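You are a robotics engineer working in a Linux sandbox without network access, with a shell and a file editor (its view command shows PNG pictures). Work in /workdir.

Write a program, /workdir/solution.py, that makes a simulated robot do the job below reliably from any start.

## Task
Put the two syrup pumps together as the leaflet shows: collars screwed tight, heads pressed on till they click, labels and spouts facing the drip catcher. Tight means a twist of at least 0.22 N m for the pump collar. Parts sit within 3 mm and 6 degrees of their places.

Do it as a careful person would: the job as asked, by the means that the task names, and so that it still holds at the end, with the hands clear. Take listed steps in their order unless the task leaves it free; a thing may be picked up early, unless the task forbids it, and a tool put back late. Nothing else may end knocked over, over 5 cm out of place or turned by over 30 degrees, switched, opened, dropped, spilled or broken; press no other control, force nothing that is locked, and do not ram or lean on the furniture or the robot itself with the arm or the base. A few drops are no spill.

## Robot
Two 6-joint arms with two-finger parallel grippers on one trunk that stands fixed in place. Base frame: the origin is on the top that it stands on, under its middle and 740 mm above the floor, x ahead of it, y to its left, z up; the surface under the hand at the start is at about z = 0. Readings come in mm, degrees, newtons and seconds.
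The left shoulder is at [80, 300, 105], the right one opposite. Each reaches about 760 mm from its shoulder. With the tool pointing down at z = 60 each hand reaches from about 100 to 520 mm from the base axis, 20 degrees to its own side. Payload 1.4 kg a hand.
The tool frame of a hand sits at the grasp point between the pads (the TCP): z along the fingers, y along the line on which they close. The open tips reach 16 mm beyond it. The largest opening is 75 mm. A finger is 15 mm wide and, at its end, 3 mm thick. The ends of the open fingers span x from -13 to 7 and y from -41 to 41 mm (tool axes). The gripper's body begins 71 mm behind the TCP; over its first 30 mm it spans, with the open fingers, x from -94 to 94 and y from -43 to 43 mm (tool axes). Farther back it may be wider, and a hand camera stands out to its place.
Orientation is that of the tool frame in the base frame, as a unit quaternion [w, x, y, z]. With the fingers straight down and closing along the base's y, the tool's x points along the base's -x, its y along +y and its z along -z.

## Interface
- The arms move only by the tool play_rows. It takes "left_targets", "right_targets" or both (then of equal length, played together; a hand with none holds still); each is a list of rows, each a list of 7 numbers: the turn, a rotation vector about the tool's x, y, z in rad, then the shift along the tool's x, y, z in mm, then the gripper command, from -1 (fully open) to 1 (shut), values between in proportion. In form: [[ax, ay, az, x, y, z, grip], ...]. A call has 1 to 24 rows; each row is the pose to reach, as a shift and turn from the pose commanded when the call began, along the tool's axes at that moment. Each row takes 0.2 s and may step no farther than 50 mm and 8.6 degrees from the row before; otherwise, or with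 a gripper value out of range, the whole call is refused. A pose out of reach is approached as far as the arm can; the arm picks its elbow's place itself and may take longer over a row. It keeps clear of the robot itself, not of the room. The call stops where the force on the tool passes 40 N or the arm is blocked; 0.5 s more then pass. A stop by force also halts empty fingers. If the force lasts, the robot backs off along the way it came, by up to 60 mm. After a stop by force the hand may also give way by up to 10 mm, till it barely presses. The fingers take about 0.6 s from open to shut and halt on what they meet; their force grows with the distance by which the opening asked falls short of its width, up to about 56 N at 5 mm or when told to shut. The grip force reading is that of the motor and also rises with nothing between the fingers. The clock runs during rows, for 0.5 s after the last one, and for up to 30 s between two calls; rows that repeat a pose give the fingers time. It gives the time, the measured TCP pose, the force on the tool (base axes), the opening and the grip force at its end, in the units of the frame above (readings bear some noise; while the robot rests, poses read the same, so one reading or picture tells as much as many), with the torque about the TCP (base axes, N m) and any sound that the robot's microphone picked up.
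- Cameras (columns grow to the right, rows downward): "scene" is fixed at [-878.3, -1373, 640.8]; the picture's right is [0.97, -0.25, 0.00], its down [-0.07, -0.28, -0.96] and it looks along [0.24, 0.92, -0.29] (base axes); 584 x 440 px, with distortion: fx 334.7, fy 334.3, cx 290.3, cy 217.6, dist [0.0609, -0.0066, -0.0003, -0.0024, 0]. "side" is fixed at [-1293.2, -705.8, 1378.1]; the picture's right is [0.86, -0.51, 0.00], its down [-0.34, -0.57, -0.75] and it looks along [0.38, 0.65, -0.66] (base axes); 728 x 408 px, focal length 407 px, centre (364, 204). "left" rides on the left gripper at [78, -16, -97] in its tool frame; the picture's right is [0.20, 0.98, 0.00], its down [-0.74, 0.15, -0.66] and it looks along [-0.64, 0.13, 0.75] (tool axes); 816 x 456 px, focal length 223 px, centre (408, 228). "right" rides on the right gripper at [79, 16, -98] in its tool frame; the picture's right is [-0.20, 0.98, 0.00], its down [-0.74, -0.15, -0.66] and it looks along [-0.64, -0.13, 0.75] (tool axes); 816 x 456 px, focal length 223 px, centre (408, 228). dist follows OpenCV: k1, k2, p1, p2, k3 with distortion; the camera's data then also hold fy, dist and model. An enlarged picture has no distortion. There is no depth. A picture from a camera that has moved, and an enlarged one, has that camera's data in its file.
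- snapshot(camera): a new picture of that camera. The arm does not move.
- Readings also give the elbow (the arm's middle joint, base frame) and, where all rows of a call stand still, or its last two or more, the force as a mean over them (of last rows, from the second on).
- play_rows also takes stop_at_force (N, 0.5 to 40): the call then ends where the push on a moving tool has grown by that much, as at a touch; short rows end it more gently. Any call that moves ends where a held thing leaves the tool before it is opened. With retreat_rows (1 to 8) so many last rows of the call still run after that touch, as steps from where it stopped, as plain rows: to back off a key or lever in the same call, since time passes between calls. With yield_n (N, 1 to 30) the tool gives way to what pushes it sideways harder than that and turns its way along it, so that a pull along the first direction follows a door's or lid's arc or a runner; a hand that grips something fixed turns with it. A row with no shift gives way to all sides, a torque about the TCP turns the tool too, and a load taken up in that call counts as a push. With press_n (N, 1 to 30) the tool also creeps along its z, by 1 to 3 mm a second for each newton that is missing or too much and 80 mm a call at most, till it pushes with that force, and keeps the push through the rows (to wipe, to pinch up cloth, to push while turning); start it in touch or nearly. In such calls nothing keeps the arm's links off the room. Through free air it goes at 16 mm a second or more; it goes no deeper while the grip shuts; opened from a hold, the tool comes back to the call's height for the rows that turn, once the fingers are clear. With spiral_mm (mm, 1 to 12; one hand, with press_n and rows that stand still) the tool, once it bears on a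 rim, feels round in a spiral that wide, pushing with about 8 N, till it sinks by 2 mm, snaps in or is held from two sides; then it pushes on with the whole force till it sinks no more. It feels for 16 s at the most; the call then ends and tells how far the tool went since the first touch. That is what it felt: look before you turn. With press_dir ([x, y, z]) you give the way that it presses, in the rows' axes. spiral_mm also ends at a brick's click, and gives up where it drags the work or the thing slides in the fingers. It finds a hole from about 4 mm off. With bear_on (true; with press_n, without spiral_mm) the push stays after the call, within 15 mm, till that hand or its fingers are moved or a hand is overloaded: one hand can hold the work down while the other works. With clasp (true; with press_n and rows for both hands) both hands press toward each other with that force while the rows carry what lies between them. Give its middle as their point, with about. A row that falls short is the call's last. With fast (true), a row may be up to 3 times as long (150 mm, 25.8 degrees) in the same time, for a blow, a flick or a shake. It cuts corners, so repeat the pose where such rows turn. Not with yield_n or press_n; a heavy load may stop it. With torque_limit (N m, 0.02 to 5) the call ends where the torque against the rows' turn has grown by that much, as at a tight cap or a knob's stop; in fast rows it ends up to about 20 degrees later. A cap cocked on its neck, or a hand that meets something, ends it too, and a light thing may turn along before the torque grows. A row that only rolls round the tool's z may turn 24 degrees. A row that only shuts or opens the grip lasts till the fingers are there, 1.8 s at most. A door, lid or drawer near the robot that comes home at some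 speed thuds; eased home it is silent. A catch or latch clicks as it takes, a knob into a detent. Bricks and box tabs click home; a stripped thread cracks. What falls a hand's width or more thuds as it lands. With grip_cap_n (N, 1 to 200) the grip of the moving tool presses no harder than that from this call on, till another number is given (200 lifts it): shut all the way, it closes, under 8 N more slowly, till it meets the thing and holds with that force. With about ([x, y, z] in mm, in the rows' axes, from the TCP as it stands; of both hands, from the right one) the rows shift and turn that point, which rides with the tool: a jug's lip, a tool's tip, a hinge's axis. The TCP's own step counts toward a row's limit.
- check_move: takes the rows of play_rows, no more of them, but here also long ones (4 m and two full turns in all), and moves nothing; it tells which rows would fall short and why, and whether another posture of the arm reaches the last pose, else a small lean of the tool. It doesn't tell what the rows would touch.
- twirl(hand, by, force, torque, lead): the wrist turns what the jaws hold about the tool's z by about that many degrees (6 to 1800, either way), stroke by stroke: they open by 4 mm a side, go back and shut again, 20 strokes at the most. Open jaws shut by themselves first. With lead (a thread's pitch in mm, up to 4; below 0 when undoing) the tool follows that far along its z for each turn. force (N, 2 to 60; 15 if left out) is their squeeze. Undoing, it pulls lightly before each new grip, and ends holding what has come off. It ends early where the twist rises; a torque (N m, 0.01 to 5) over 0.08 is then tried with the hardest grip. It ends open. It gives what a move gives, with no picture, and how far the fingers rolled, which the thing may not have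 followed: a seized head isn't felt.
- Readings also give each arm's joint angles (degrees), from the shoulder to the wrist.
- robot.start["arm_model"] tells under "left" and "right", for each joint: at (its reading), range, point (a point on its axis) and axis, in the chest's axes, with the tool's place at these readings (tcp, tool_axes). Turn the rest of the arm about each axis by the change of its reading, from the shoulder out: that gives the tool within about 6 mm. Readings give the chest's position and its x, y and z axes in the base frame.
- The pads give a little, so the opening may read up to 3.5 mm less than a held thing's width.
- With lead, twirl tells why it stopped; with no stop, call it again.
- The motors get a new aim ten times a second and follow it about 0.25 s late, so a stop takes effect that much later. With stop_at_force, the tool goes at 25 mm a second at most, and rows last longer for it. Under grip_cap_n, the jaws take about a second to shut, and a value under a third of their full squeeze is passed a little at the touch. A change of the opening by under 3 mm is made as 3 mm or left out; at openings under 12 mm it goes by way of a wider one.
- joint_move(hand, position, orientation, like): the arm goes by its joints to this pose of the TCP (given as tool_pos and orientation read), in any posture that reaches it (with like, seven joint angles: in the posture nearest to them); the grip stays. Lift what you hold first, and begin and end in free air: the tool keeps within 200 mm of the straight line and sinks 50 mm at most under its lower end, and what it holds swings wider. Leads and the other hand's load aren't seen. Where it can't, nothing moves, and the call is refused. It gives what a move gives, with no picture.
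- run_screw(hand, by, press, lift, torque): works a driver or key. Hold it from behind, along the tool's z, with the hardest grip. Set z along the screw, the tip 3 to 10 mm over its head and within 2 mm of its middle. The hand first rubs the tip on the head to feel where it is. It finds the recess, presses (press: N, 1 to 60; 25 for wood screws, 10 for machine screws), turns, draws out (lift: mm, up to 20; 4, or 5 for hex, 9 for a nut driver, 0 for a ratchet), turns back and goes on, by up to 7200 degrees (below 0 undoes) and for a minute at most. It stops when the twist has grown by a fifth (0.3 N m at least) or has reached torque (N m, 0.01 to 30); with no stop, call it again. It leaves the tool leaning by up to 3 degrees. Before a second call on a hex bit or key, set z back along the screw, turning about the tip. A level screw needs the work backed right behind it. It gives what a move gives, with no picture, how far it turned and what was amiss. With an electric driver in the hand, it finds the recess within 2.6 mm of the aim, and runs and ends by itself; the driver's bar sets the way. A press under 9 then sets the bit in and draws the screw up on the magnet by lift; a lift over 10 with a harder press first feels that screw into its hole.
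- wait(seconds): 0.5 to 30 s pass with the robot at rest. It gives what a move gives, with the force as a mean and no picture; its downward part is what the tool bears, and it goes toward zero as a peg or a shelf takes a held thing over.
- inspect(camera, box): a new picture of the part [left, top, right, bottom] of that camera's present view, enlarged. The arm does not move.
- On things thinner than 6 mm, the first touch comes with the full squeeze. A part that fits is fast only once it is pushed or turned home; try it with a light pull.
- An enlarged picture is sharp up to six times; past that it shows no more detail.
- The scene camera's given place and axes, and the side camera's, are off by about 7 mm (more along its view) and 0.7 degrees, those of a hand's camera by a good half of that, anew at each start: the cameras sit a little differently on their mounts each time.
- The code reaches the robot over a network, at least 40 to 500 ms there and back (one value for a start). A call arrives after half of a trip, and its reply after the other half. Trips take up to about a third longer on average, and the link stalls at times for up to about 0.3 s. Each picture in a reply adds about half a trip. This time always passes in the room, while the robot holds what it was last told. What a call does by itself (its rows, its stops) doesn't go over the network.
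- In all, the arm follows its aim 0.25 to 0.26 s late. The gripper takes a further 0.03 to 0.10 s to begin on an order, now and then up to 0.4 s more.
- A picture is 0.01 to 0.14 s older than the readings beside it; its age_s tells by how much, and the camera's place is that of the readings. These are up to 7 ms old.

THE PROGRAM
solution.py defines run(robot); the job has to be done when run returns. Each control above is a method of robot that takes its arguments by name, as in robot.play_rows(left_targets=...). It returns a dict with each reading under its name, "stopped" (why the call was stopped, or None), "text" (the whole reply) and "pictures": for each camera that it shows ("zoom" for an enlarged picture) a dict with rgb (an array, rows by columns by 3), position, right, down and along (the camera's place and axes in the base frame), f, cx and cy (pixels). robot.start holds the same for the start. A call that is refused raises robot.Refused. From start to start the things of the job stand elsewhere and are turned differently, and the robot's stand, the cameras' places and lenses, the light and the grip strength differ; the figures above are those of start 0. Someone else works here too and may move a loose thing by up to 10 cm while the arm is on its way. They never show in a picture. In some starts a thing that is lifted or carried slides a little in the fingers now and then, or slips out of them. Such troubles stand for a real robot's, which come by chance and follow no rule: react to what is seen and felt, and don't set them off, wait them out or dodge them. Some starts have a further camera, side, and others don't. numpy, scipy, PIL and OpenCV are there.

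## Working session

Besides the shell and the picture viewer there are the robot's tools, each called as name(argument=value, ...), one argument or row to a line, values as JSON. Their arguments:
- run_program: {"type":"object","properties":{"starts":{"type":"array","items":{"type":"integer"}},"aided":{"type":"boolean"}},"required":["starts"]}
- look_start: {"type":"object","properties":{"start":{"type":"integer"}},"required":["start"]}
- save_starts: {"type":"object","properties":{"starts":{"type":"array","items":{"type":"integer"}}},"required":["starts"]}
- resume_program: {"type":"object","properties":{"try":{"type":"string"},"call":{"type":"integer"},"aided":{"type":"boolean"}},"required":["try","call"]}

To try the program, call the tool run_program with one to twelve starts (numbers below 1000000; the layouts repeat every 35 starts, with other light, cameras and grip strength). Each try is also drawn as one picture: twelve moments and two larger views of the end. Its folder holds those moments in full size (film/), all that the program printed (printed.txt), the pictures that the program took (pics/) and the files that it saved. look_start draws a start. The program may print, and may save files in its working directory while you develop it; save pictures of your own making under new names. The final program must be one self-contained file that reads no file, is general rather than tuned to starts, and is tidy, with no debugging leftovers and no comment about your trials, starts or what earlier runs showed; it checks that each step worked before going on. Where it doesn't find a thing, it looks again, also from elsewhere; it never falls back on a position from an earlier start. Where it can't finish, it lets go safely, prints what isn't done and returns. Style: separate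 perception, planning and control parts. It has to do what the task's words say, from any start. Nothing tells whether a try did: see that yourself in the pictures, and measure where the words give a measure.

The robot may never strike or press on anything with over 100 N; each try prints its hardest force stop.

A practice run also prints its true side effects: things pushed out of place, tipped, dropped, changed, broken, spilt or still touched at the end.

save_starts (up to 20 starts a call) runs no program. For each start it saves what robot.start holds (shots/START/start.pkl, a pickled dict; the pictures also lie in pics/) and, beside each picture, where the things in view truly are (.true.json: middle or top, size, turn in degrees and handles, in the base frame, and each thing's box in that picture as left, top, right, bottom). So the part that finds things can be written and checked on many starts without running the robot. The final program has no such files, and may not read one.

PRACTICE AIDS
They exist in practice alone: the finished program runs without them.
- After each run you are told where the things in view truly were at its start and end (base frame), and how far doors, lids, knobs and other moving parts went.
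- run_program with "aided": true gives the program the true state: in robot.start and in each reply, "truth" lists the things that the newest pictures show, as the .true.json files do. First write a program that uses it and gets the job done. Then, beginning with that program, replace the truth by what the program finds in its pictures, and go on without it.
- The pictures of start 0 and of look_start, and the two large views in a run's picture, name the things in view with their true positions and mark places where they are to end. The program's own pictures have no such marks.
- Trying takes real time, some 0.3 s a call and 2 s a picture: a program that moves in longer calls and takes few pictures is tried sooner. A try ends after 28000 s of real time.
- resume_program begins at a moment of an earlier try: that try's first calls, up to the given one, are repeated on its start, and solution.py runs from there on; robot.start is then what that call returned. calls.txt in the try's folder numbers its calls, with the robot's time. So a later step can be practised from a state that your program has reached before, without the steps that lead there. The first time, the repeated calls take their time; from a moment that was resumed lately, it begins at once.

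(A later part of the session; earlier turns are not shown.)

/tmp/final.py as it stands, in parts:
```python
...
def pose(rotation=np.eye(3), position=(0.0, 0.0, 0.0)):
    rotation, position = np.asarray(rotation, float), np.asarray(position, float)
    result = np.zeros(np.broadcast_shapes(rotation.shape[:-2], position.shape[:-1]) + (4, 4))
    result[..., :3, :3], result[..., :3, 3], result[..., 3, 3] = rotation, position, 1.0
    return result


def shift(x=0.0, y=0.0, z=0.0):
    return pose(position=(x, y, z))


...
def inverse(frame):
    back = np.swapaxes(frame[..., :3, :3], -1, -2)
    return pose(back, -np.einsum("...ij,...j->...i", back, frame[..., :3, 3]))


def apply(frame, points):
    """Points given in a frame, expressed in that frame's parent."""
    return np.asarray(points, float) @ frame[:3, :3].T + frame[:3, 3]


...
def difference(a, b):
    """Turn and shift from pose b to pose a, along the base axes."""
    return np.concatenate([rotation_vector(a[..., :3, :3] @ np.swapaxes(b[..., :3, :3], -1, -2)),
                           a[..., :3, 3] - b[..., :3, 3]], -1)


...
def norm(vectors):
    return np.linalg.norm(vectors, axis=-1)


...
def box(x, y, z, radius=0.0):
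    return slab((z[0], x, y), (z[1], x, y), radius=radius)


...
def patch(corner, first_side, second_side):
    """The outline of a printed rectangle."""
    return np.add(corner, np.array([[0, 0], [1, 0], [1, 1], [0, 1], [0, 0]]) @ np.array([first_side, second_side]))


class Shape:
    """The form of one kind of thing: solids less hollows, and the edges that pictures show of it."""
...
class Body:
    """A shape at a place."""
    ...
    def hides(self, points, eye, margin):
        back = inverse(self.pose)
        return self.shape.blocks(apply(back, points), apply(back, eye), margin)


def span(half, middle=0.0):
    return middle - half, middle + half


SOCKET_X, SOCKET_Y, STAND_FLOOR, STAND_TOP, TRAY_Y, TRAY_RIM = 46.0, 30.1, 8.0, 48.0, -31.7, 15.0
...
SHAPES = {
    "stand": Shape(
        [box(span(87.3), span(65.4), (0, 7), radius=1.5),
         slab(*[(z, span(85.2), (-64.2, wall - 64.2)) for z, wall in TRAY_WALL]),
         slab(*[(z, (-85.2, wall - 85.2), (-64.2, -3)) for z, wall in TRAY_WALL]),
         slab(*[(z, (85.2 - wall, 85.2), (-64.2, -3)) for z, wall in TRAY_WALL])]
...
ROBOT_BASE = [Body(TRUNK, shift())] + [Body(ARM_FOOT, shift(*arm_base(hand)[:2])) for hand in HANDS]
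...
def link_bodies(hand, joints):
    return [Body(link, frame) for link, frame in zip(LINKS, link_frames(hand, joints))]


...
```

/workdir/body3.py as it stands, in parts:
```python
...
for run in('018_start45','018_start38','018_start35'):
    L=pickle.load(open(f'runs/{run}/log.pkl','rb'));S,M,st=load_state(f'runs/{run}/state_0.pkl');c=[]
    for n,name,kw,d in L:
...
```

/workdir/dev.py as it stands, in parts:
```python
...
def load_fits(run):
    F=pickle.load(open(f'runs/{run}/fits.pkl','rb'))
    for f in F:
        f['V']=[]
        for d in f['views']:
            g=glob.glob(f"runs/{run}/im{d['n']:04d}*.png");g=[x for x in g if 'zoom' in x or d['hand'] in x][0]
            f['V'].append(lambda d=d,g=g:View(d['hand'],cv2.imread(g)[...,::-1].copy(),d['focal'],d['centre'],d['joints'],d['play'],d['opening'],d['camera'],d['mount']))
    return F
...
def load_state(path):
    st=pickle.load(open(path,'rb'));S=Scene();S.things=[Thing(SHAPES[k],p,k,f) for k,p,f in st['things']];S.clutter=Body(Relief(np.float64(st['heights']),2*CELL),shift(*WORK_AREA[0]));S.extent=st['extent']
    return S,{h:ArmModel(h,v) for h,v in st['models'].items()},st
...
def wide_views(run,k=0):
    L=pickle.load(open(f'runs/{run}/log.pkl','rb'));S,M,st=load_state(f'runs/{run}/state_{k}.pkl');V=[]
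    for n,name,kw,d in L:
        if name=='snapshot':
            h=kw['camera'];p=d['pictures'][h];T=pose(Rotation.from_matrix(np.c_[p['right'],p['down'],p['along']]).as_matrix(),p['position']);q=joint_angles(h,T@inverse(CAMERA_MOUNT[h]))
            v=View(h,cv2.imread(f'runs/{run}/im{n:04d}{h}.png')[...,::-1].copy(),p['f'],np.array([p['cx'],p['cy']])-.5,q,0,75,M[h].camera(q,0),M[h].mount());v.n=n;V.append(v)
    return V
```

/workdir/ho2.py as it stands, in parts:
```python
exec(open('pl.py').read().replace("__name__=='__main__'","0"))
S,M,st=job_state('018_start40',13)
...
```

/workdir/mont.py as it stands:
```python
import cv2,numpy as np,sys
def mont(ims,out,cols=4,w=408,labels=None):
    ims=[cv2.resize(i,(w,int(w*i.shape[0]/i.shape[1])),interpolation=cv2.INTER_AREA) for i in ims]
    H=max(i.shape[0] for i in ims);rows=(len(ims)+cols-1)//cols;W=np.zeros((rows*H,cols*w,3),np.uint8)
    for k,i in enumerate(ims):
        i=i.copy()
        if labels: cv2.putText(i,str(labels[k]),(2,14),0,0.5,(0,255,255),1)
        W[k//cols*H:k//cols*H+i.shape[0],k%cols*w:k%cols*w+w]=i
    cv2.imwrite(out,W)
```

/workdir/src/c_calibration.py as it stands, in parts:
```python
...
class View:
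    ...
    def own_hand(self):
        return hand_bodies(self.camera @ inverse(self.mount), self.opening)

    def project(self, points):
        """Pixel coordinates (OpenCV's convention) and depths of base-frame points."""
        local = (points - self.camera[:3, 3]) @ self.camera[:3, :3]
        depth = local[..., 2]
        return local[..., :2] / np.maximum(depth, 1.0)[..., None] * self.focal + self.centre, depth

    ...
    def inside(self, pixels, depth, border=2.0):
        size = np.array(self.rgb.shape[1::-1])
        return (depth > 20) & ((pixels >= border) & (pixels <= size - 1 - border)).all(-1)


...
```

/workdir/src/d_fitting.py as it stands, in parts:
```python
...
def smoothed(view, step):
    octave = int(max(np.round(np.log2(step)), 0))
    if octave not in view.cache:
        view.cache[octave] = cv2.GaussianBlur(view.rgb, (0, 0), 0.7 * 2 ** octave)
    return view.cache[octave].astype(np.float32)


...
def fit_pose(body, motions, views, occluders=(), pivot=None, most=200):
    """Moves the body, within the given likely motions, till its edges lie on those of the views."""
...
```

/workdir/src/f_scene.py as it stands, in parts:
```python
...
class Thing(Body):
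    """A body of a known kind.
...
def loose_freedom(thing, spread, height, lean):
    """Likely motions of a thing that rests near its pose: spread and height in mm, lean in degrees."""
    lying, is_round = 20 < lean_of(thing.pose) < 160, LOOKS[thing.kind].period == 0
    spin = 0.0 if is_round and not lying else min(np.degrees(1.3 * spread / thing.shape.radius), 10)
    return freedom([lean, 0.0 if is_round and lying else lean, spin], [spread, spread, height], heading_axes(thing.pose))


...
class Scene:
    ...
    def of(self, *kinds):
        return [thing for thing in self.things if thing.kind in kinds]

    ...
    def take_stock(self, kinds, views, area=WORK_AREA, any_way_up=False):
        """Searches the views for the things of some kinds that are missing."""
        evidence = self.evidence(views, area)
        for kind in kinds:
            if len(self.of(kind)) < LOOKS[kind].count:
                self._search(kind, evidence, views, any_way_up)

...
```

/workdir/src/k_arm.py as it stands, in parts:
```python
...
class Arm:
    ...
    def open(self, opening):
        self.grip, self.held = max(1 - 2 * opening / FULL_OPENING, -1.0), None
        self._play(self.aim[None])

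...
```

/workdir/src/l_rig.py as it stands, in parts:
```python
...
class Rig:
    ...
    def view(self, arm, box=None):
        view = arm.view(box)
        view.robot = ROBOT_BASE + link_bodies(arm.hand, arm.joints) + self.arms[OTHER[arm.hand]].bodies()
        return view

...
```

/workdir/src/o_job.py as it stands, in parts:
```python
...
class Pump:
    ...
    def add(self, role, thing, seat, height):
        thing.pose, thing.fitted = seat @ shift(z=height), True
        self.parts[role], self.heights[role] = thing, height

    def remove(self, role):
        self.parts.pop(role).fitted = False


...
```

View /workdir/pics/a.png

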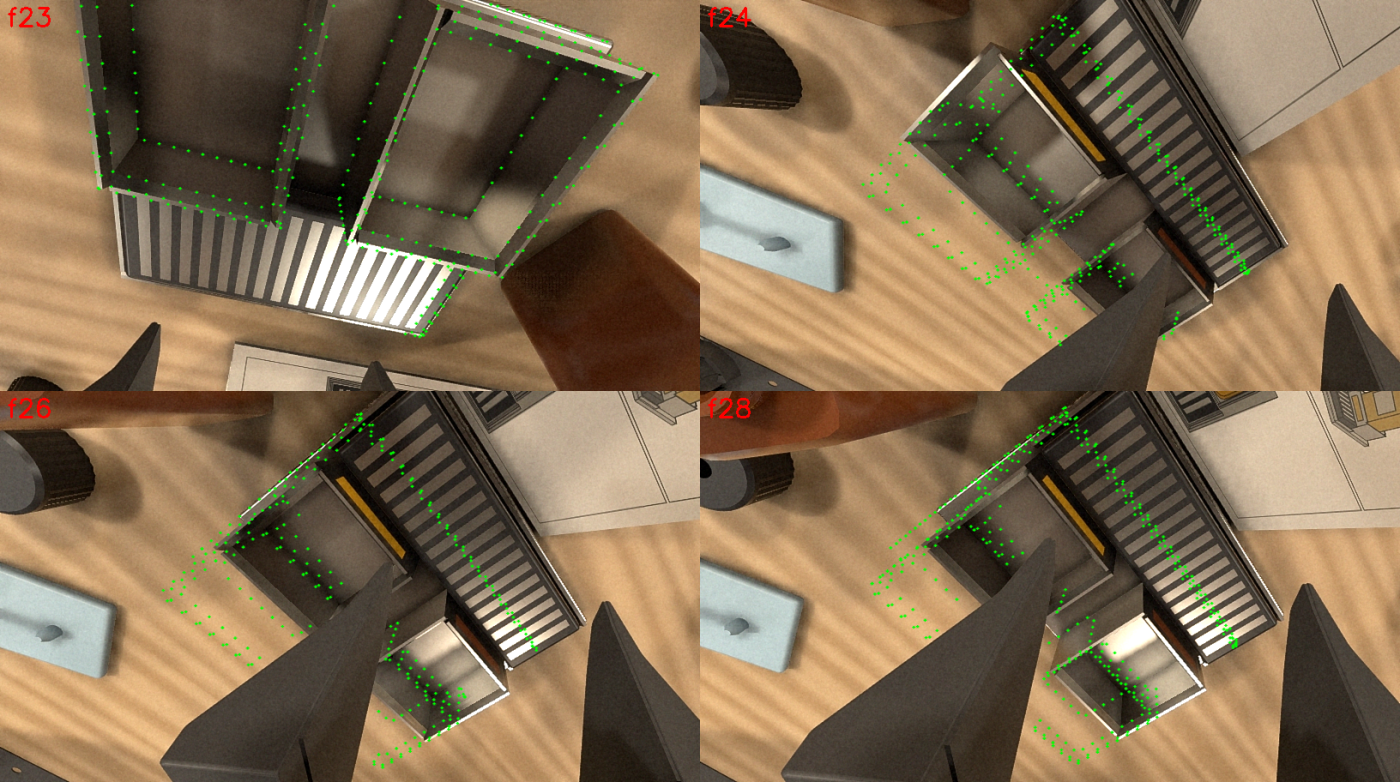

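```bash
cd /workdir && export OMP_NUM_THREADS=1 && cp -r src old/src_039 && cat src/e_finding.py | sed -n 1,45p && ls -d runs/0[23]*start* | wc -l && df -h . | tail -1 && cat > gr1.py <<'E'
exec(open('dev.py').read())
BARS=np.linspace(-69.4,69.4,16)
G=Shape([box(span(79.3), span(26.5), (0, 16.4), radius=2)],marks=[patch((x-2.6,-22.3,16.7),(5.2,0,0),(0,44.6,0)) for x in BARS])
def count(frame,view,occ):
    P=BARS[1]-BARS[0];shifts=P*np.arange(-11,12);slots=BARS[0]+P*np.arange(-11,27)
    pts=apply(frame,np.array([[(x+d*P/2,y,16.7) for x in slots for y in (-15,-5,5,15)] for d in (-1,0,1)]).reshape(-1,3))
    px,dep=view.project(pts);seen=view.inside(px,dep)
    for o in (*view.own_hand(),*occ): seen[seen]=~o.hides(pts[seen],view.eye,1.0)
    b=np.log(cv2.remap(smoothed(view,2),np.float32(px).reshape(3,-1,2),None,cv2.INTER_LINEAR).mean(-1)+10)
    c=b[1]-np.maximum(b[0],b[2]);s=seen.reshape(3,-1).all(0)
    votes=(s*((c>0.15)-0.5)).reshape(-1,4).mean(1)
    sc=np.convolve(votes,np.ones(16),'valid')-0.002*np.abs(shifts)
    k=np.argmax(sc);cc=c.reshape(-1,4)[k:k+16][s.reshape(-1,4)[k:k+16]]
    return shifts[k],np.sort(sc)[-1],np.sort(sc)[-1]-np.sort(sc)[-2],(np.percentile(cc,[10,50]) if len(cc) else [0,0])
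if __name__=='__main__':
  for run in sys.argv[1:]:
    F=load_fits(run);done=set()
    for i,f in enumerate(F):
        if f['kind']!='catcher' or f['text']!='measure' or f['views'][0]['n'] in done: continue
        done.add(f['views'][0]['n']);v=f['V'][0]();occ=[Body(SHAPES[k],p) for k,p in f['others']]
        th=Thing(G,f['before'],'catcher');t=time.time();fits=[]
        for l in (1,2.5):
            m=loose_freedom(th,4*l,2*l**.5,1.5*l);fits.append(fit_pose(th,m,[v],occ))
            if fits[0].support>0.7: break
        fit=max(fits,key=lambda f:f.support)
        dx,sc,gap,cc=count(fit.pose,v,occ)
        f2=fit_pose(replace(th,pose=fit.pose@shift(dx)),loose_freedom(th,1,1,1),[v],occ) if dx else fit
        st=[p for k,p in f['others'] if k=='stand'];loc=(inverse(st[0])@f2.pose)[:3,3]-(0,TRAY_Y,0) if st else np.ones(3)*999
        print(run,i,'old %.2f new %s -> %.2f n%d dx %.0f sc %.1f gap %.2f c %.2f %.2f'%(f['support'],' '.join('%.2f'%x.support for x in fits),f2.support,f2.seen,dx,sc,gap,*cc),'diff',np.round(difference(f2.pose,f['pose']),1),('LOC %s'%np.round(loc,1)) if norm(loc)<90 else 'z %.1f'%f2.pose[2,3])
E
python3 gr1.py 039_start157 039_start151 039_start153 039_start156 | cut -c1-190
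```

```text
# ======================================================================================
# Perception: finding things by their colours
# ======================================================================================

TABLE, GREY, WHITE, DARK, BLUE, BROWN, YELLOW, SPECKLED = range(8)
LEVELS = np.array([4.0, 9.0, 15.0, 22.0, 30.0, 42.0, 56.0, 72.0, 95.0, 120.0])
CELL = 3.0
WORK_AREA = np.array([[-39.0, -780.0], [720.0, 840.0]])


@dataclass(frozen=True)
class Look:
    """How many things of a kind there are, and how they show.

    period: the turn after which one looks alike (0 if it is round). support: the share of its
    edges that pictures usually show. tilts: how it can rest, the usual way first.
    """
    count: int
    colour: int
    period: float
    support: float
    tilts: tuple = (0,)


LOOKS = {
    "leaflet": Look(2, WHITE, 360, 0.4),
    "brown jar": Look(1, BROWN, 90, 0.36, (0, 90)),
    "honey jar": Look(1, YELLOW, 90, 0.36, (0, 90)),
    "drainer": Look(2, BLUE, 360, 0.48),
    "stand": Look(1, GREY, 360, 0.5),
    "catcher": Look(1, GREY, 180, 0.62),
    "barrel": Look(2, WHITE, 0, 0.6, (85,)),
    "plunger": Look(2, WHITE, 0, 0.55, (0, 94)),
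    "collar": Look(2, DARK, 0, 0.62, (0, 180, 90)),
    "head": Look(2, GREY, 360, 0.62, (0, 180, 92, -92)),
    "spring": Look(2, SPECKLED, 0, 0.42, (0, 90)),
}


def resting(kind, tilt=0.0, x=0.0, y=0.0, yaw=0.0):
    """The pose of a thing that lies on the table with its middle over (x, y)."""
    shape = SHAPES[kind]
    rotation = turn(2, yaw) @ turn(1 if kind == "head" else 0, tilt)
    middle = rotation @ shape.middle
    return pose(rotation, (x - middle[0], y - middle[1], -(shape.surface @ rotation[2]).min()))
98
/dev/vda        252G   20G   63G  24% /
039_start157 0 old 0.83 new 0.91 -> 0.91 n297 dx 0 sc 8.0 gap 1.02 c 0.34 0.58 diff [-0.3 -0.1  0.   0.  -0.1  0.4] z 1.6
039_start157 1 old 0.17 new 0.13 0.13 -> 0.16 n226 dx 102 sc -3.2 gap 0.48 c -0.11 -0.03 diff [ -0.5  -1.   -1.4 105.2  24.3   0.8] z 2.2
039_start157 4 old 0.67 new 0.85 -> 0.85 n305 dx 0 sc 7.5 gap 0.52 c 0.43 0.55 diff [ 0.1 -0.6 -0.4  0.5 -0.5  1.4] z 1.9
039_start157 5 old 0.84 new 0.91 -> 0.91 n288 dx 0 sc 7.5 gap 1.02 c 0.19 0.46 diff [-0.2 -0.2 -0.   0.  -0.   0.4] z 1.5
039_start157 6 old 0.84 new 0.89 -> 0.89 n286 dx 0 sc 5.2 gap 1.02 c 0.07 0.44 diff [-0.2  0.2 -0.1 -0.  -0.   0.3] z 1.6
039_start157 14 old 0.64 new 0.86 -> 0.86 n307 dx 0 sc 8.0 gap 0.89 c 0.50 0.55 diff [-0.8 -2.   0.  -5.6  0.1 -0.5] LOC [-0.1  1.8  7.7]
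039_start157 16 old 0.61 new 0.59 0.77 -> 0.77 n286 dx 0 sc 7.9 gap 0.77 c 0.47 0.55 diff [ 0.4 -2.7 -0.  -3.4 -1.2 -5. ] LOC [-0.1 -4.1  7.7]
039_start157 20 old 0.70 new 0.79 -> 0.79 n270 dx 0 sc 7.4 gap 0.64 c 0.53 0.60 diff [ 2.8 -1.8 -0.1  0.4 -1.  -3.8] LOC [-0.1 -4.1  7.9]
039_start157 21 old 0.69 new 0.70 -> 0.77 n289 dx 28 sc 6.8 gap 0.11 c 0.53 0.60 diff [ -0.5  -0.5   0.1  -0.7 -27.   -7. ] LOC [-0.1 -3.5  7.8]
039_start157 30 old 0.34 new 0.14 0.15 -> 0.12 n357 dx -102 sc -5.0 gap 0.38 c -0.01 -0.01 diff [ -0.3   0.4  -0.3  -1.9 -97.1  -0.1] z -10.7
039_start157 32 old 0.40 new 0.19 0.18 -> 0.19 n201 dx 102 sc -2.8 gap 0.09 c -0.18 -0.02 diff [  0.6  -0.   -0.3   3.  106.3   3.4] z -7.5
039_start157 34 old 0.52 new 0.28 0.28 -> 0.22 n243 dx 102 sc -1.5 gap 0.48 c -0.12 -0.03 diff [ -0.7  -0.1  -0.1   3.3 114.4  -2.3] z 3.4
039_start157 36 old 0.52 new 0.27 0.27 -> 0.26 n230 dx 102 sc -2.3 gap 0.48 c -0.11 -0.06 diff [-0.9  0.1 -0.3  2.3 99.7 -0.4] z 5.3
039_start157 38 old 0.50 new 0.50 0.51 -> 0.61 n89 dx -102 sc -3.2 gap 0.48 c -0.07 -0.01 diff [  -0.5   -2.3   -1.2   -1.3 -102.1   -1.4] z 0.7
039_start157 41 old 0.45 new 0.46 0.46 -> 0.43 n72 dx -102 sc -3.7 gap 0.25 c -0.05 -0.01 diff [  1.5   0.5   3.3   2.8 -95.8  -1.9] z -2.5
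039_start157 44 old 0.44 new 0.32 0.51 -> 0.63 n84 dx -102 sc -3.2 gap 0.48 c -0.07 -0.01 diff [  -0.1   -2.     0.2    8.1 -108.3   -4.6] z -2.6
039_start157 47 old 0.37 new 0.38 0.44 -> 0.29 n92 dx -102 sc -3.7 gap 0.48 c -0.05 -0.01 diff [ -0.7  -0.4  -1.9 -12.4 -99.3   3.9] z 5.4
039_start157 50 old 0.61 new 0.36 0.56 -> 0.75 n282 dx -102 sc -3.7 gap 0.48 c -0.06 -0.03 diff [  -0.2   -3.7    0.1   -1.3 -102.6   -5.1] z -13.3
039_start157 52 old 0.26 new 0.65 0.70 -> 0.76 n286 dx -102 sc -4.1 gap 0.48 c -0.09 -0.04 diff [ -3.   -4.9   3.1   4.1 -99.8  -0.3] z -12.5
039_start157 55 old 0.23 new 0.15 0.44 -> 0.41 n254 dx -102 sc -4.6 gap 0.48 c -0.11 -0.01 diff [   1.2   14.7   -1.8  -36.2 -103.9    4.5] z -3.5
039_start157 58 old 0.26 new 0.21 0.16 -> 0.19 n182 dx 102 sc -4.3 gap 0.48 c -0.19 -0.03 diff [ -1.1  -0.3  -0.2   1.2 104.2   0.7] z -3.9
039_start157 61 old 0.47 new 0.46 0.48 -> 0.35 n81 dx -102 sc -3.2 gap 0.48 c -0.17 -0.01 diff [   0.6   -1.2    0.8    4.5 -101.    -6.9] z -11.9
039_start157 64 old 0.20 new 0.25 0.22 -> 0.20 n99 dx -102 sc -3.7 gap 0.48 c -0.10 -0.04 diff [   0.9    0.    -1.2   -5.6 -100.3    0.8] z -7.8
039_start157 67 old 0.27 new 0.31 0.43 -> 0.00 n0 dx -102 sc -0.8 gap 0.36 c -0.03 -0.01 diff [   0.     1.8   -1.4  -28.7 -101.3   -7.1] z -10.1
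039_start157 69 old 0.28 new 0.32 0.41 -> 0.48 n37 dx -102 sc -2.2 gap 0.11 c -0.09 -0.03 diff [  -4.4   -6.    -2.7   12.6 -112.4   -2.3] z -11.5
039_start157 72 old 0.69 new 0.68 0.64 -> 0.69 n176 dx 102 sc -3.7 gap 0.48 c -0.34 -0.08 diff [  0.3  -0.    1.3 -12.1 101.7   3.5] z -1.2
039_start151 0 old 0.81 new 0.90 -> 0.90 n289 dx 0 sc 7.2 gap 0.52 c 0.40 0.55 diff [-0.3 -0.  -0.  -0.  -0.1  0.5] z 0.2
039_start151 1 old 0.80 new 0.85 -> 0.85 n282 dx 0 sc 5.8 gap 0.52 c -0.00 0.49 diff [-0.3 -0.1 -0.   0.  -0.1  0.5] z 0.2
039_start151 9 old 0.67 new 0.83 -> 0.90 n312 dx 9 sc 8.0 gap 0.98 c 0.38 0.53 diff [ 0.  -1.3 -0.4  8.5  1.3  1.4] LOC [ 8.4  0.2 11.4]
039_start151 10 old 0.52 new 0.55 0.70 -> 0.76 n291 dx 9 sc 8.0 gap 0.86 c 0.38 0.52 diff [-0.8 -2.6 -1.9  5.7  3.6 -4. ] LOC [ 8.3 -3.7 11.3]
039_start151 14 old 0.81 new 0.88 -> 0.88 n314 dx 0 sc 8.0 gap 0.27 c 0.52 0.75 diff [ 0.3 -0.   0.  -0.1  0.1 -0.1] LOC [ 8.1  0.8 11.5]
039_start151 15 old 0.66 new 0.82 -> 0.88 n314 dx 9 sc 8.0 gap 0.23 c 0.51 0.76 diff [0.2 0.4 0.2 7.  1.5 0.2] LOC [ 8.1  0.7 11.6]
039_start151 19 old 0.83 new 0.89 -> 0.89 n314 dx 0 sc 8.0 gap 1.02 c 0.53 0.65 diff [ 0.2 -0.1 -0.   0.1 -0.1  0.4] LOC [-0.2 -0.1  8. ]
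039_start151 20 old 0.67 new 0.82 -> 0.89 n314 dx -9 sc 8.0 gap 0.98 c 0.54 0.64 diff [ 4.2  0.3 -0.2 -3.4  3.2 -7.3] LOC [-0.2 -0.2  8. ]
039_start153 0 old 0.80 new 0.90 -> 0.90 n298 dx 0 sc 7.5 gap 1.02 c 0.24 0.69 diff [-0.4  0.  -0.1 -0.  -0.2  0. ] z 0.3
039_start153 1 old 0.76 new 0.85 -> 0.85 n298 dx 0 sc 5.2 gap 1.02 c -0.04 0.58 diff [-0.4 -0.  -0.1 -0.  -0.2  0.1] z 0.5
039_start153 10 old 0.63 new 0.77 -> 0.90 n312 dx 19 sc 8.0 gap 0.89 c 0.52 0.56 diff [  0.    0.3   0.   -0.1 -18.2   1.8] LOC [18.   1.6 12.4]
039_start153 12 old 0.44 new 0.53 0.60 -> 0.68 n307 dx -19 sc 4.0 gap 0.52 c -0.03 0.53 diff [ -2.2   1.1  -0.3   4.7 -22.5  -2.8] LOC [17.9 -7.9 12.6]
039_start153 16 old 0.68 new 0.84 -> 0.84 n314 dx 0 sc 8.0 gap 1.02 c 0.49 0.59 diff [ 0.1 -0.4 -0.   0.2  0.  -0.2] LOC [ 0.1 -0.7  8.4]
039_start153 17 old 0.48 new 0.75 -> 0.82 n314 dx -9 sc 8.0 gap 0.98 c 0.50 0.59 diff [ 0.4  0.9  0.6  0.  16.3 -0.3] LOC [ 0.1 -0.6  8.5]
039_start156 0 old 0.85 new 0.92 -> 0.92 n296 dx 0 sc 7.8 gap 1.02 c 0.33 0.49 diff [-0.2 -0.2 -0.  -0.  -0.   0.2] z 0.6
039_start156 1 old 0.83 new 0.90 -> 0.90 n296 dx 0 sc 6.0 gap 1.02 c 0.13 0.52 diff [-0.2 -0.1 -0.  -0.  -0.1  0.4] z 0.9
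039_start156 9 old 0.59 new 0.71 -> 0.92 n323 dx -28 sc 6.9 gap 0.48 c 0.52 0.55 diff [ 1.4  3.6  1.   4.8 30.9  0.5] LOC [-29.6   0.1  12.2]
039_start156 12 old 0.51 new 0.57 0.74 -> 0.91 n334 dx 28 sc 7.3 gap 0.48 c 0.52 0.57 diff [ 2.5  3.7  0.7 10.4 33.9 -2.7] LOC [-29.6   0.1  12.3]
039_start156 15 old 0.41 new 0.53 0.57 -> 0.95 n239 dx 56 sc 3.1 gap 0.27 c 0.33 0.58 diff [  1.3  -1.6  -0.2  -0.9 -61.3  -2.3] LOC [-29.8   1.   11.8]
039_start156 20 old 0.69 new 0.87 -> 0.87 n314 dx 0 sc 7.8 gap 0.77 c 0.47 0.61 diff [-0.1 -1.5 -0.   0.5 -0.1  0.3] LOC [-4.1  1.5 11.8]
039_start156 21 old 0.48 new 0.73 -> 0.87 n313 dx 19 sc 7.7 gap 0.73 c 0.48 0.60 diff [  0.2  -3.7   0.1   0.3 -23.8  -1.6] LOC [-4.1  1.4 11.9]
039_start156 25 old 0.74 new 0.86 -> 0.86 n314 dx 0 sc 7.8 gap 0.52 c 0.46 0.61 diff [ 0.2 -0.6  0.1  0.1 -0.1  0.2] LOC [-0.1  1.2  8.2]
039_start156 26 old 0.74 new 0.86 -> 0.86 n314 dx 0 sc 7.8 gap 0.52 c 0.48 0.61 diff [ 0.  -0.4 -0.   0.1 -0.   0.2] LOC [-0.1  1.1  8.2]
```

```bash
cd /workdir && export OMP_NUM_THREADS=1 && cat > gr2.py <<'E'
exec(open('dev.py').read())
note=lambda *a,**k:None
BARS=np.linspace(-69.4,69.4,16)
G=Shape([box(span(79.3), span(26.5), (0, 16.4), radius=2)],marks=[patch((x-2.6,-22.3,16.7),(5.2,0,0),(0,44.6,0)) for x in BARS])
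OLD=SHAPES['catcher']
for run in sys.argv[1:]:
    V=wide_views(run)[:16]
    for v in V: v.robot=ROBOT_BASE+link_bodies(v.hand,v.joints)
    out=[]
    for sh in(OLD,G):
        SHAPES['catcher']=sh;S,M,st=load_state(f'runs/{run}/state_0.pkl');c=S.of('catcher')[0];S.things.remove(c);got=[]
        note=lambda t,*a:got.append(t)
        S.take_stock(['catcher'],V);n=S.of('catcher')
        d=(inverse(c.pose)@n[0].pose)[:3,3] if n else None
        out.append('%s %s'%(got[0][14:19] if got else '-',d))
    print(run,*out,sep='  |  ',flush=True)
E
R=$(ls -d runs/03[3-7]_start* | sed 's/runs.//' ); echo $R | wc -w; (python3 gr2.py $(echo $R | cut -d' ' -f1-14) > /tmp/a.txt 2>&1 &) ; python3 gr2.py $(echo $R | cut -d' ' -f15-28) > /tmp/b.txt 2>&1; sleep 10; cat /tmp/a.txt /tmp/b.txt
```

```text
30
Traceback (most recent call last):
  File "/workdir/gr2.py", line 7, in <module>
    V=wide_views(run)[:16]
      ~~~~~~~~~~^^^^^
  File "<string>", line 151, in wide_views
  File "<string>", line 138, in load_state
FileNotFoundError: [Errno 2] No such file or directory: 'runs/033_start107/state_0.pkl'
036_start141  |  s1.17 [0.03 0.35 0.09]  |  s1.24 [-0.22  0.39 -0.49]
036_start142  |  s1.01 [ 0.04  0.81 -1.3 ]  |  s1.10 [-0.07  0.47  0.08]
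036_start143  |  s1.00 [-0.77  0.34  0.54]  |  s1.07 [ 0.73 -0.01 -2.5 ]
036_start144  |  s1.09 [ 0.11 -0.04  0.59]  |  s1.18 [ 0.04 -0.07  0.55]
036_start145  |  s1.12 [-0.17  0.09  0.1 ]  |  s1.22 [-0.7   0.25 -0.69]
036_start146  |  s1.09 [-0.08  0.1   0.1 ]  |  s1.13 [-0.46  0.11 -0.64]
036_start88  |  s1.11 [-0.19  0.09  0.36]  |  s1.28 [-0.4   0.08  0.58]
036_start89  |  s1.12 [ 0.44  0.34 -0.41]  |  s1.23 [0.39 0.24 0.89]
037_start147  |  s1.12 [-0.17  0.45  0.25]  |  s1.32 [-0.28  0.46  1.01]
037_start148  |  s1.03 [-0.13  0.04 -0.09]  |  s1.18 [0.08 0.09 0.75]
037_start149  |  s1.12 [-0.43  0.12  1.02]  |  s1.24 [-0.27 -0.13 -0.15]
037_start151  |  s1.06 [0.27 0.03 1.22]  |  s1.19 [-0.36  0.25 -0.09]
037_start152  |  s1.09 [0.32 0.19 1.4 ]  |  s1.19 [ 0.35 -0.03  0.53]
037_start153  |  s1.07 [-0.07  0.28  0.82]  |  s1.24 [0.01 0.37 1.62]
```

```bash
cd /workdir && export OMP_NUM_THREADS=1 && R=$(ls runs/02[6-9]_start*/state_0.pkl runs/03[0-58]_start*/state_0.pkl | sed 's/runs.//; s/.state_0.pkl//' ); echo $R | wc -w; (timeout 500 python3 gr2.py $(echo $R | cut -d' ' -f1-24) > /tmp/a.txt 2>&1 &) ; timeout 500 python3 gr2.py $(echo $R | cut -d' ' -f25-60) > /tmp/b.txt 2>&1; sleep 20; cat /tmp/a.txt /tmp/b.txt
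```

```text
35
026_start70  |  s1.03 [ 0.89  0.3  -0.63]  |  s1.23 [0.77 0.38 1.02]
026_start73  |  s1.05 [-0.81  0.24  0.37]  |  s1.11 [ 0.6   0.37 -1.14]
026_start76  |  s1.13 [ 0.12  0.11 -0.11]  |  s1.16 [-0.22  0.22 -0.6 ]
026_start77  |  s1.00 [-0.1   0.41 -0.18]  |  s1.20 [-0.13  0.52  1.29]
026_start80  |  s1.12 [ 0.17 -0.04 -0.3 ]  |  s1.24 [-0.39  0.11 -0.95]
026_start81  |  s1.13 [ 0.14 -0.04  0.82]  |  s1.24 [-0.39  0.17 -0.11]
027_start105  |  s0.98 [ 1.4   0.5  -0.69]  |  s1.14 [ 1.46  0.5  -0.84]
027_start106  |  s1.09 [ 0.21 -0.08 -0.11]  |  s1.09 [-0.08 -0.04 -0.78]
027_start107  |  s0.89 [ 0.46  1.39 -2.98]  |  s0.98 [-0.39 -2.43  0.15]
027_start108  |  s1.00 [-0.14  0.26  0.49]  |  s1.04 [ 0.68  0.37 -1.  ]
027_start109  |  s1.20 [0.13 0.09 0.05]  |  s1.22 [ 0.14 -0.    0.45]
035_start123  |  s1.04 [-0.25  0.04  1.31]  |  s1.16 [-0.24  0.14  1.74]
035_start124  |  s1.17 [ 0.17  0.53 -1.86]  |  s1.30 [ 0.19  0.4  -1.32]
035_start140  |  s0.96 [0.32 0.41 0.15]  |  s1.12 [0.07 0.5  2.32]
035_start150  |  s1.01 [-0.51  0.06 -0.6 ]  |  s1.15 [-0.33  0.03 -0.15]
038_start148  |  s1.03 [-0.27  0.07  0.03]  |  s1.21 [-0.07  0.11  0.34]
038_start151  |  s1.03 [ 0.21 -0.04  0.88]  |  s1.17 [-0.54  0.12 -0.7 ]
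038_start152  |  s1.07 [0.35 0.08 1.48]  |  s1.21 [ 0.47 -0.25  0.27]
038_start153  |  s1.10 [ 0.08  0.34 -0.09]  |  s1.24 [0.18 0.43 0.67]
038_start156  |  s1.22 [0.1  0.15 0.76]  |  s1.22 [-0.05  0.23  0.63]
038_start157  |  s1.08 [ 0.32  0.19 -0.2 ]  |  s1.26 [-0.14  0.35 -0.76]
038_start158  |  s1.03 [ 0.74 -0.07  1.01]  |  s1.16 [ 0.21  0.04 -0.95]
```

```bash
cd /workdir && grep -H "Setback" runs/0[23]*/printed.txt | grep -v "039_start157" | sed 's/runs.//; s/.printed.txt:Setback://' | awk '{k=$1; $1=""; a[$0]=a[$0]" "k} END{for(x in a) print x, ":", a[x]}' | sed 's/_start/_/g' | sort | cut -c1-260; cat src/e_finding.py | sed -n 46,200p
```

```text
 no barrel can be found. :  035_124 035_124 035_124 035_124 035_124 035_124 035_124
 the barrel can't be put down as it is held. :  020_45
 the barrel isn't where it was. :  035_124
 the barrel lies otherwise than planned for. :  025_86
 the barrel slipped out of the fingers. :  020_49 021_74 025_87 035_121 035_124 036_141 036_142 036_145
 the barrel was let fall. :  021_49 021_54 021_70 021_72 021_73 021_74 021_75 026_70 026_73 026_76 026_77 026_80 026_81
 the brown jar slipped out of the fingers. :  027_114
 the brown jar was let fall. :  023_77 023_79 023_80 023_81
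 the catcher doesn't drop into its tray. :  035_117
 the catcher isn't where it was. :  023_76 027_116 035_118 036_141 037_149 038_158
 the catcher lies otherwise than planned for. :  037_147 037_152 037_153 037_153 039_156
 the catcher slipped out of the fingers. :  021_71
 the catcher was let fall. :  021_71
 the collar doesn't go in. :  021_75 021_75 021_75 021_75 021_75 021_75 021_75 021_75 021_75 021_75 021_75
 the collar isn't where it was. :  021_71 022_75 023_83 025_85 027_110 027_112 035_150
 the collar lies otherwise than planned for. :  022_75 022_75 022_75 023_79
 the collar slipped out of the fingers. :  023_78
 the collar was let fall. :  021_49 021_54 021_70 021_71 021_72 021_73 021_74 021_75 023_76 023_78 023_79 023_80 023_83
 the fingers missed the spring. :  023_77 023_77
 the head didn't go where it was pushed. :  023_78 023_79
 the head didn't stay where it was put. :  021_54
 the head isn't where it was. :  020_40 020_52 023_78 035_117 036_143
 the head was let fall. :  021_49 021_54 021_70 021_71 021_72 021_73 021_74 023_76 023_78 023_79 023_83
 the honey jar doesn't go in. :  026_70
 the honey jar slipped out of the fingers. :  025_86 025_87
 the honey jar was let fall. :  023_76 023_78 023_82 023_83
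 the plunger was let fall. :  021_49 021_70 021_72 021_73 021_74 026_70 026_73 026_76 026_77 026_80 026_81
 the right arm was held up: a pose was out of reach. :  020_47 023_76 023_82 023_82 023_82 023_82 023_82 023_82 023_82 023_82 027_111
 the spring can't be put down as it is held. :  020_48
 the spring didn't go where it was pushed. :  023_77 023_77 023_80 023_80 023_80 023_81 026_76 026_77
 the spring didn't stay where it was put. :  023_79
 the spring isn't in its barrel. :  021_75
 the spring isn't where it was. :  021_75 021_75 023_77 023_77 023_77 023_77 023_77 023_77 023_77 023_80 023_81 023_81 023_81 023_81
 the spring was let fall. :  021_54 021_71 021_75 023_76 023_77 023_78 023_79 023_80 023_81 023_83 026_70 026_73 026_76 026_77 026_80 026_81
 the stand isn't where it was. :  035_123
 there is no room to push the catcher. :  038_157 038_157 038_157 038_157 038_157 038_157 038_157 038_157 038_157
 there is no room to push the spring. :  023_81 023_81 023_81 023_81 023_81 023_81
 there is no way to bring the barrel to its place. :  020_49 020_49 020_49 020_49 020_49 020_49 020_54 020_54 020_54 020_54 020_54 020_54 020_54 023_80 023_83
 there is no way to bring the catcher to its place. :  036_124
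 there is no way to bring the collar to its place. :  023_80 023_80 023_80 023_80 023_80 023_80 023_80 023_80 023_80 023_80 023_80
 there is no way to bring the plunger to its place. :  026_70
 there was no good place to put the barrel down. :  020_45


def ramp(values, low, high):
    return np.clip((values - low) / (high - low), 0, 1)


def tones(view):
    """Brightness, redness and yellowness of each pixel, on logarithmic scales."""
    red, green, blue = np.moveaxis(np.log(smoothed(view, 1) + 4), -1, 0)
    return np.stack([(red + green + blue) / 3, red - green, green - blue], -1)


def robot_mask(view):
    if "robot" not in view.cache:
        view.cache["robot"] = covered(view, [*view.own_hand(), *view.robot], 3)
    return view.cache["robot"]


def table_tone(view):
    """The typical tone of the table in a view."""
    pixels, depth = view.project(np.mgrid[0:440:8, -430:430:8, 0:1].reshape(3, -1).T.astype(float))
    column, row = np.round(pixels[view.inside(pixels, depth)]).astype(int).T
    free = ~robot_mask(view)[row, column]
    samples = tones(view)[row[free], column[free]] if free.sum() > 50 else tones(view)[::4, ::4].reshape(-1, 3)
    warm = samples[(np.abs(samples[:, 1] - 0.23) < 0.14) & (np.abs(samples[:, 2] - 0.37) < 0.14)]
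    return np.median(warm if len(warm) > len(samples) / 5 else samples, 0)


def colour_shares(view):
    """How far each pixel has each of the colours, judged against the table's tone."""
    bright, red, yellow = np.moveaxis(tones(view) - table_tone(view), -1, 0)
    detail = np.abs(bright - cv2.GaussianBlur(bright, (0, 0), 4.0))
    blue = ramp(-red, 0.19, 0.25)
    grey = ramp(-0.55 * red - 0.83 * yellow, 0.05, 0.15) * (1 - blue)
    return np.stack([1 - ramp(np.hypot(red, yellow), 0.06, 0.14), grey, grey * ramp(bright, -0.5, 0.1),
                     grey * ramp(-bright, -0.45, 0.1), blue,
                     ramp(red, 0.12, 0.25) * ramp(-red, -0.9, -0.7) * ramp(-yellow, -0.9, -0.65),
                     ramp(yellow, 0.5, 0.8) * ramp(-red, -0.6, -0.4),
                     ramp(cv2.GaussianBlur(detail, (0, 0), 1.2), 0.04, 0.14) * ramp(-yellow, -0.25, -0.1) * (1 - blue)],
                    -1).astype(np.float32)


class Evidence:
    """The colours that several views agree on, at each cell and level over a part of the table."""

    def __init__(self, views, hidden=(), area=WORK_AREA):
        self.corner, self.size = area[0], ((area[1] - area[0]) / CELL).astype(int)
        self.cells = cells = np.moveaxis(np.indices(self.size), 0, -1) * CELL + self.corner
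        self.taken = np.zeros(self.size, np.uint8)
        sums = np.zeros((len(LEVELS), *self.size, 9), np.float32)
        for view in views:
            free = np.float32(~(robot_mask(view) | covered(view, hidden, 2)))[..., None]
            shares = np.concatenate([colour_shares(view) * free, free], -1)
            slant = np.hypot(norm(cells - view.eye[:2]), view.eye[2])
            ahead = (cells - view.eye[:2]) @ view.camera[:2, 2] + (40 - view.eye[2]) * view.camera[2, 2] > 60
            weight = np.float32(ahead * np.minimum(1, 400 / slant) ** 3 * np.minimum(1, view.eye[2] / slant / 0.6))
            lens = np.array([[view.focal, 0, view.centre[0]], [0, view.focal, view.centre[1]], [0, 0, 1]])
            for level, total in zip(LEVELS, sums):
                plane = np.column_stack([(0, CELL, 0), (CELL, 0, 0), np.append(self.corner, level) - view.eye])
                total += weight[..., None] * cv2.warpPerspective(
                    shares, lens @ view.camera[:3, :3].T @ plane, tuple(map(int, self.size[::-1])),
                    flags=cv2.INTER_LINEAR | cv2.WARP_INVERSE_MAP)
        self.seen = sums[..., -1]
        self.shares = np.moveaxis(sums[..., :-1] / (self.seen[..., None] + 0.02), -1, 0)
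        self.ground = self.shares[TABLE] + self.shares[BLUE]

    def explain(self, thing):
        """Takes a known thing out of the evidence; only a drainer may have other things on it."""
        footprint = np.zeros(self.size, np.uint8)
        for skin in thing.shape.skins:
            outline = np.round((apply(thing.pose, skin)[:, :2] - self.corner) / CELL).astype(np.int32)
            cv2.fillConvexPoly(footprint, cv2.convexHull(np.ascontiguousarray(outline[:, ::-1])), 1)
        self.taken |= footprint
        self.shares[BLUE if thing.kind == "drainer" else slice(GREY, None)] *= ~ndimage.binary_dilation(footprint)

    def _mean(self, volume, cells, offsets):
        """Mean of a volume over offsets (x, y in mm and a level's number) from each cell."""
        where = np.clip(cells[:, None] + np.round(offsets[:, :2] / CELL).astype(int), 0, self.size - 1)
        return volume[offsets[:, 2].astype(int), where[..., 0], where[..., 1]].mean(1)

    def candidates(self, kind, tilt, count):
        """The best places, as (score, pose), where the kind's colour fills its form and stops around it."""
        look, radius = LOOKS[kind], SHAPES[kind].radius
        inner, outer = template(kind, tilt)
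        volume = self.shares[look.colour] ** 2
        surround = np.maximum(volume, 0.7 - self.ground)
        stride = max(int(radius / 45), 1)
        core = inner[np.argmin(norm(inner[:, :2]) + 0.01 * inner[:, 2])]
        likely = ndimage.maximum_filter(volume[int(core[2])], 2 * int(norm(core[:2]) / CELL) + 3) > 0.12
        cells = np.argwhere(likely[::stride, ::stride]) * stride
        period = 360 if tilt % 180 else look.period or 1
        found = []
        for yaw in np.arange(0, period, np.clip(500 / radius, 4, 15)):
            within, around = inner @ turn(2, yaw).T, outer @ turn(2, yaw).T
            best = cells[np.argsort(self._mean(surround, cells, around[::10]) - self._mean(volume, cells, within[::8]))[:1000]]
            score = self._mean(volume, best, within) - self._mean(surround, best, around)
            found += [(score[k], *best[k] * CELL + self.corner, yaw) for k in np.argsort(-score)[:500]]
        found, chosen = np.array(sorted(found, reverse=True)).reshape(-1, 4), []
        while len(found) and len(chosen) < count and found[0, 0] > 0.08:
            score, x, y, yaw = found[0]
            chosen.append((score, resting(kind, tilt, x, y, yaw)))
            found = found[(norm(found[:, 1:3] - (x, y)) > 0.6 * radius) | (np.abs(wrap(found[:, 3] - yaw, period)) > 50)]
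        return chosen

    def clutter(self):
        """A body that encloses all that is neither bare table nor explained."""
        unknown = ~ndimage.binary_dilation(self.taken, iterations=4) & (self.seen[0] > 0.05)
        filled = np.logical_and.accumulate(self.shares[TABLE, :7] < 0.25) & unknown
        filled = ndimage.binary_opening(filled, np.ones((1, 4, 4)))[:, ::2, ::2]
        heights = np.where(filled, LEVELS[:7, None, None] + 5, -1).max(0)
        return Body(Relief(heights, 2 * CELL), shift(*self.corner))


class Relief(Shape):
    """A shape given by its height over each cell of a grid."""

    def __init__(self, heights, step):
        levels = np.arange(0, 96, step)
        self.heights, self.step = heights, step
        self.grid = np.float32((ndimage.distance_transform_edt(levels > heights[..., None]) - 0.5) * step)
        self.low, self.high = np.zeros(3), (np.array(self.grid.shape) - 1) * step
        self.middle, self.radius = self.high / 2, norm(self.high) / 2

    def without(self, bodies):
        """The relief cleared where bodies, posed in its frame, stand."""
        heights = self.heights.copy()
        for body in bodies:
            low, high = np.maximum(np.array(body.bounds)[:, :2] / self.step + [[-2], [3]], 0).astype(int)
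            heights[low[0]:high[0], low[1]:high[1]] = -1
        return Relief(heights, self.step)


@lru_cache(maxsize=None)
def template(kind, tilt):
    """Offsets (x, y, level's number) that lie within a resting thing, and just around it."""
    shape, frame = SHAPES[kind], resting(kind, tilt)
    ticks = np.linspace(-1, 1, 121) * (shape.radius + 12)
    offsets = np.stack(np.meshgrid(ticks, ticks, np.arange(len(LEVELS)), indexing="ij"), -1).reshape(-1, 3)
    points = apply(inverse(frame), np.column_stack([offsets[:, :2], LEVELS[offsets[:, 2].astype(int)]]))
    distance = np.min([solid.distance(points) for solid in shape.solids], 0)
    inside = distance < -0.5
    footprint = np.repeat(distance.reshape(-1, len(LEVELS)).min(1), len(LEVELS))
    around = (footprint > 4) & (footprint < 12) & np.isin(offsets[:, 2], np.unique(offsets[inside, 2])[:3])
    if kind == "leaflet":
        front = (points[:, 1] < -65) & (offsets[:, 2] == 0)
        inside, around = (distance < 1.5) & front, (footprint > 4) & (footprint < 25) & front
    if kind == "plunger":
        inside &= points[:, 2] > 28
        around = (distance > 3) & (distance < 8) & (points[:, 2] > 28)
    if kind == "head" and tilt == 0:
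        spout_level = LEVELS[offsets[:, 2].astype(int)] == 22
        inside, around = inside & spout_level, (distance > 3) & (distance < 10) & spout_level
    pick = np.random.default_rng(0).choice
    return offsets[pick(np.flatnonzero(inside), 120)], offsets[pick(np.flatnonzero(around), 120)]
```

```bash
cd /workdir && grep -n -B14 -A28 "SETBACK the stand" runs/035_start123/notes.txt | grep -v "File \|\^\^\|^[0-9]*-    " | cut -c1-150
```

```text
36-52 t123 #8 held catcher s0.67 n177 d[ 0.1  1.1 -0.1  1.  -0.1 -0.1] at [216.2  71.7  19.2]
37-54 t126 #9 held catcher s0.63 n176 d[ 0.1  0.1  0.1 -0.   0.1 -0.2] at [339.  109.2  39.9]
38-54 t126 #10 held catcher s0.63 n175 d[ 0.2  0.1  0.  -0.   0.1 -0.2] at [339.  109.2  39.9]
39-54 t126 #11 held catcher s0.62 n181 d[-0.5 -1.6  0.  -2.1 -0.1  3.6] at [338.4 106.3  36.6]
40-54 t126 #12 held catcher s0.51 n179 d[-0.1 -2.2 -0.1 -2.5 -1.1 10.8] at [337.1 104.6  29.5]
41-54 t126 #13 held catcher s0.49 n175 d[ 0.7  0.8  0.2 -1.9 -2.5 20.4] at [335.5 104.1  20. ]
42-54 t126 #14 held catcher s0.30 n191 d[-1.   4.6 -0.3  6.8  0.7 31.2] at [339.9 110.6   7.8]
43-54 t126 #15 held catcher s0.58 n180 d[  1.    9.5   1.1   0.4   1.5 -11.7] at [341.  112.9  51.3]
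44-55 t126 #16 measure stand s0.25 n148 d[ 0.2 -0.2  0.5 -2.4 -1.4 -0.3] at [388.5 100.7  -0.3]
45-55 t126 #17 measure stand s0.28 n145 d[-0.  -0.1 -0.1 -3.4 -2.3  0.5] at [387.5  99.8   0.5]
46-57 t129 #18 measure stand s0.17 n185 d[-0.2  0.2  0.8  0.9  0.3 -0.6] at [391.7 102.3  -0.6]
47-57 t129 #19 measure stand s0.21 n184 d[-0.  -0.3  1.8 -0.6  1.9 -0.3] at [390.4 104.   -0.3]
48-60 t134 #20 measure stand s0.23 n191 d[ 0.1 -0.1 -0.4 -3.  -2.1  0.7] at [387.9 100.1   0.7]
49-60 t134 #21 measure stand s0.26 n190 d[-0.1  0.  -0.1 -3.1 -2.1  1. ] at [387.7 100.    1. ]
50:61 t137 SETBACK the stand isn't where it wasTraceback (most recent call last):
65-<run_path>.Mislaid: the stand isn't where it was
66-
67-64 t140 #22 held catcher s0.64 n173 d[-0.2  0.7  0.2  0.2 -0.1 -1.3] at [333.4 111.   58.9]
68-64 t140 #23 held catcher s0.62 n173 d[ 0.  -1.3 -0.1 -2.  -0.2  0.1] at [332.8 108.4  57.9]
69-64 t140 #24 held catcher s0.60 n181 d[-0.6 -1.6 -0.  -2.2 -0.6  3.7] at [332.4 107.6  54.4]
70-64 t140 #25 held catcher s0.50 n184 d[-1.8  4.2 -1.1  1.1  1.1  8.9] at [334.6 110.5  48.7]
71-64 t140 #26 held catcher s0.39 n191 d[ 0.   1.5  0.1 -1.9  0.4 23.5] at [332.4 104.9  34.7]
72-64 t140 #27 held catcher s0.39 n191 d[-0.8 -1.8  0.2  0.3  1.7 31. ] at [333.8 105.1  27. ]
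73-64 t140 #28 held catcher s0.59 n180 d[ 0.3  4.5  0.5 -3.9  0.5 -6.4] at [333.6 108.3  64.6]
74-66 t143 #29 held catcher s0.68 n173 d[-0.  -0.  -0.1 -0.   0.1  0. ] at [241.  113.7  21.8]
75-66 t143 #30 held catcher s0.65 n173 d[-0.  -0.7 -0.2 -0.3  0.   1.2] at [240.8 113.2  20.7]
76-66 t143 #31 held catcher s0.66 n173 d[ 0.  -0.8 -0.3 -0.3  0.   1.3] at [240.8 113.2  20.6]
77-66 t143 #32 held catcher s0.53 n181 d[-0.5 -2.6  0.  -2.4 -0.2  9.1] at [239.7 109.4  13.3]
78-66 t143 #33 held catcher s0.50 n183 d[ 0.5  6.7 -0.   1.7 -1.2 22.1] at [239.2 112.3  -0.2]
```

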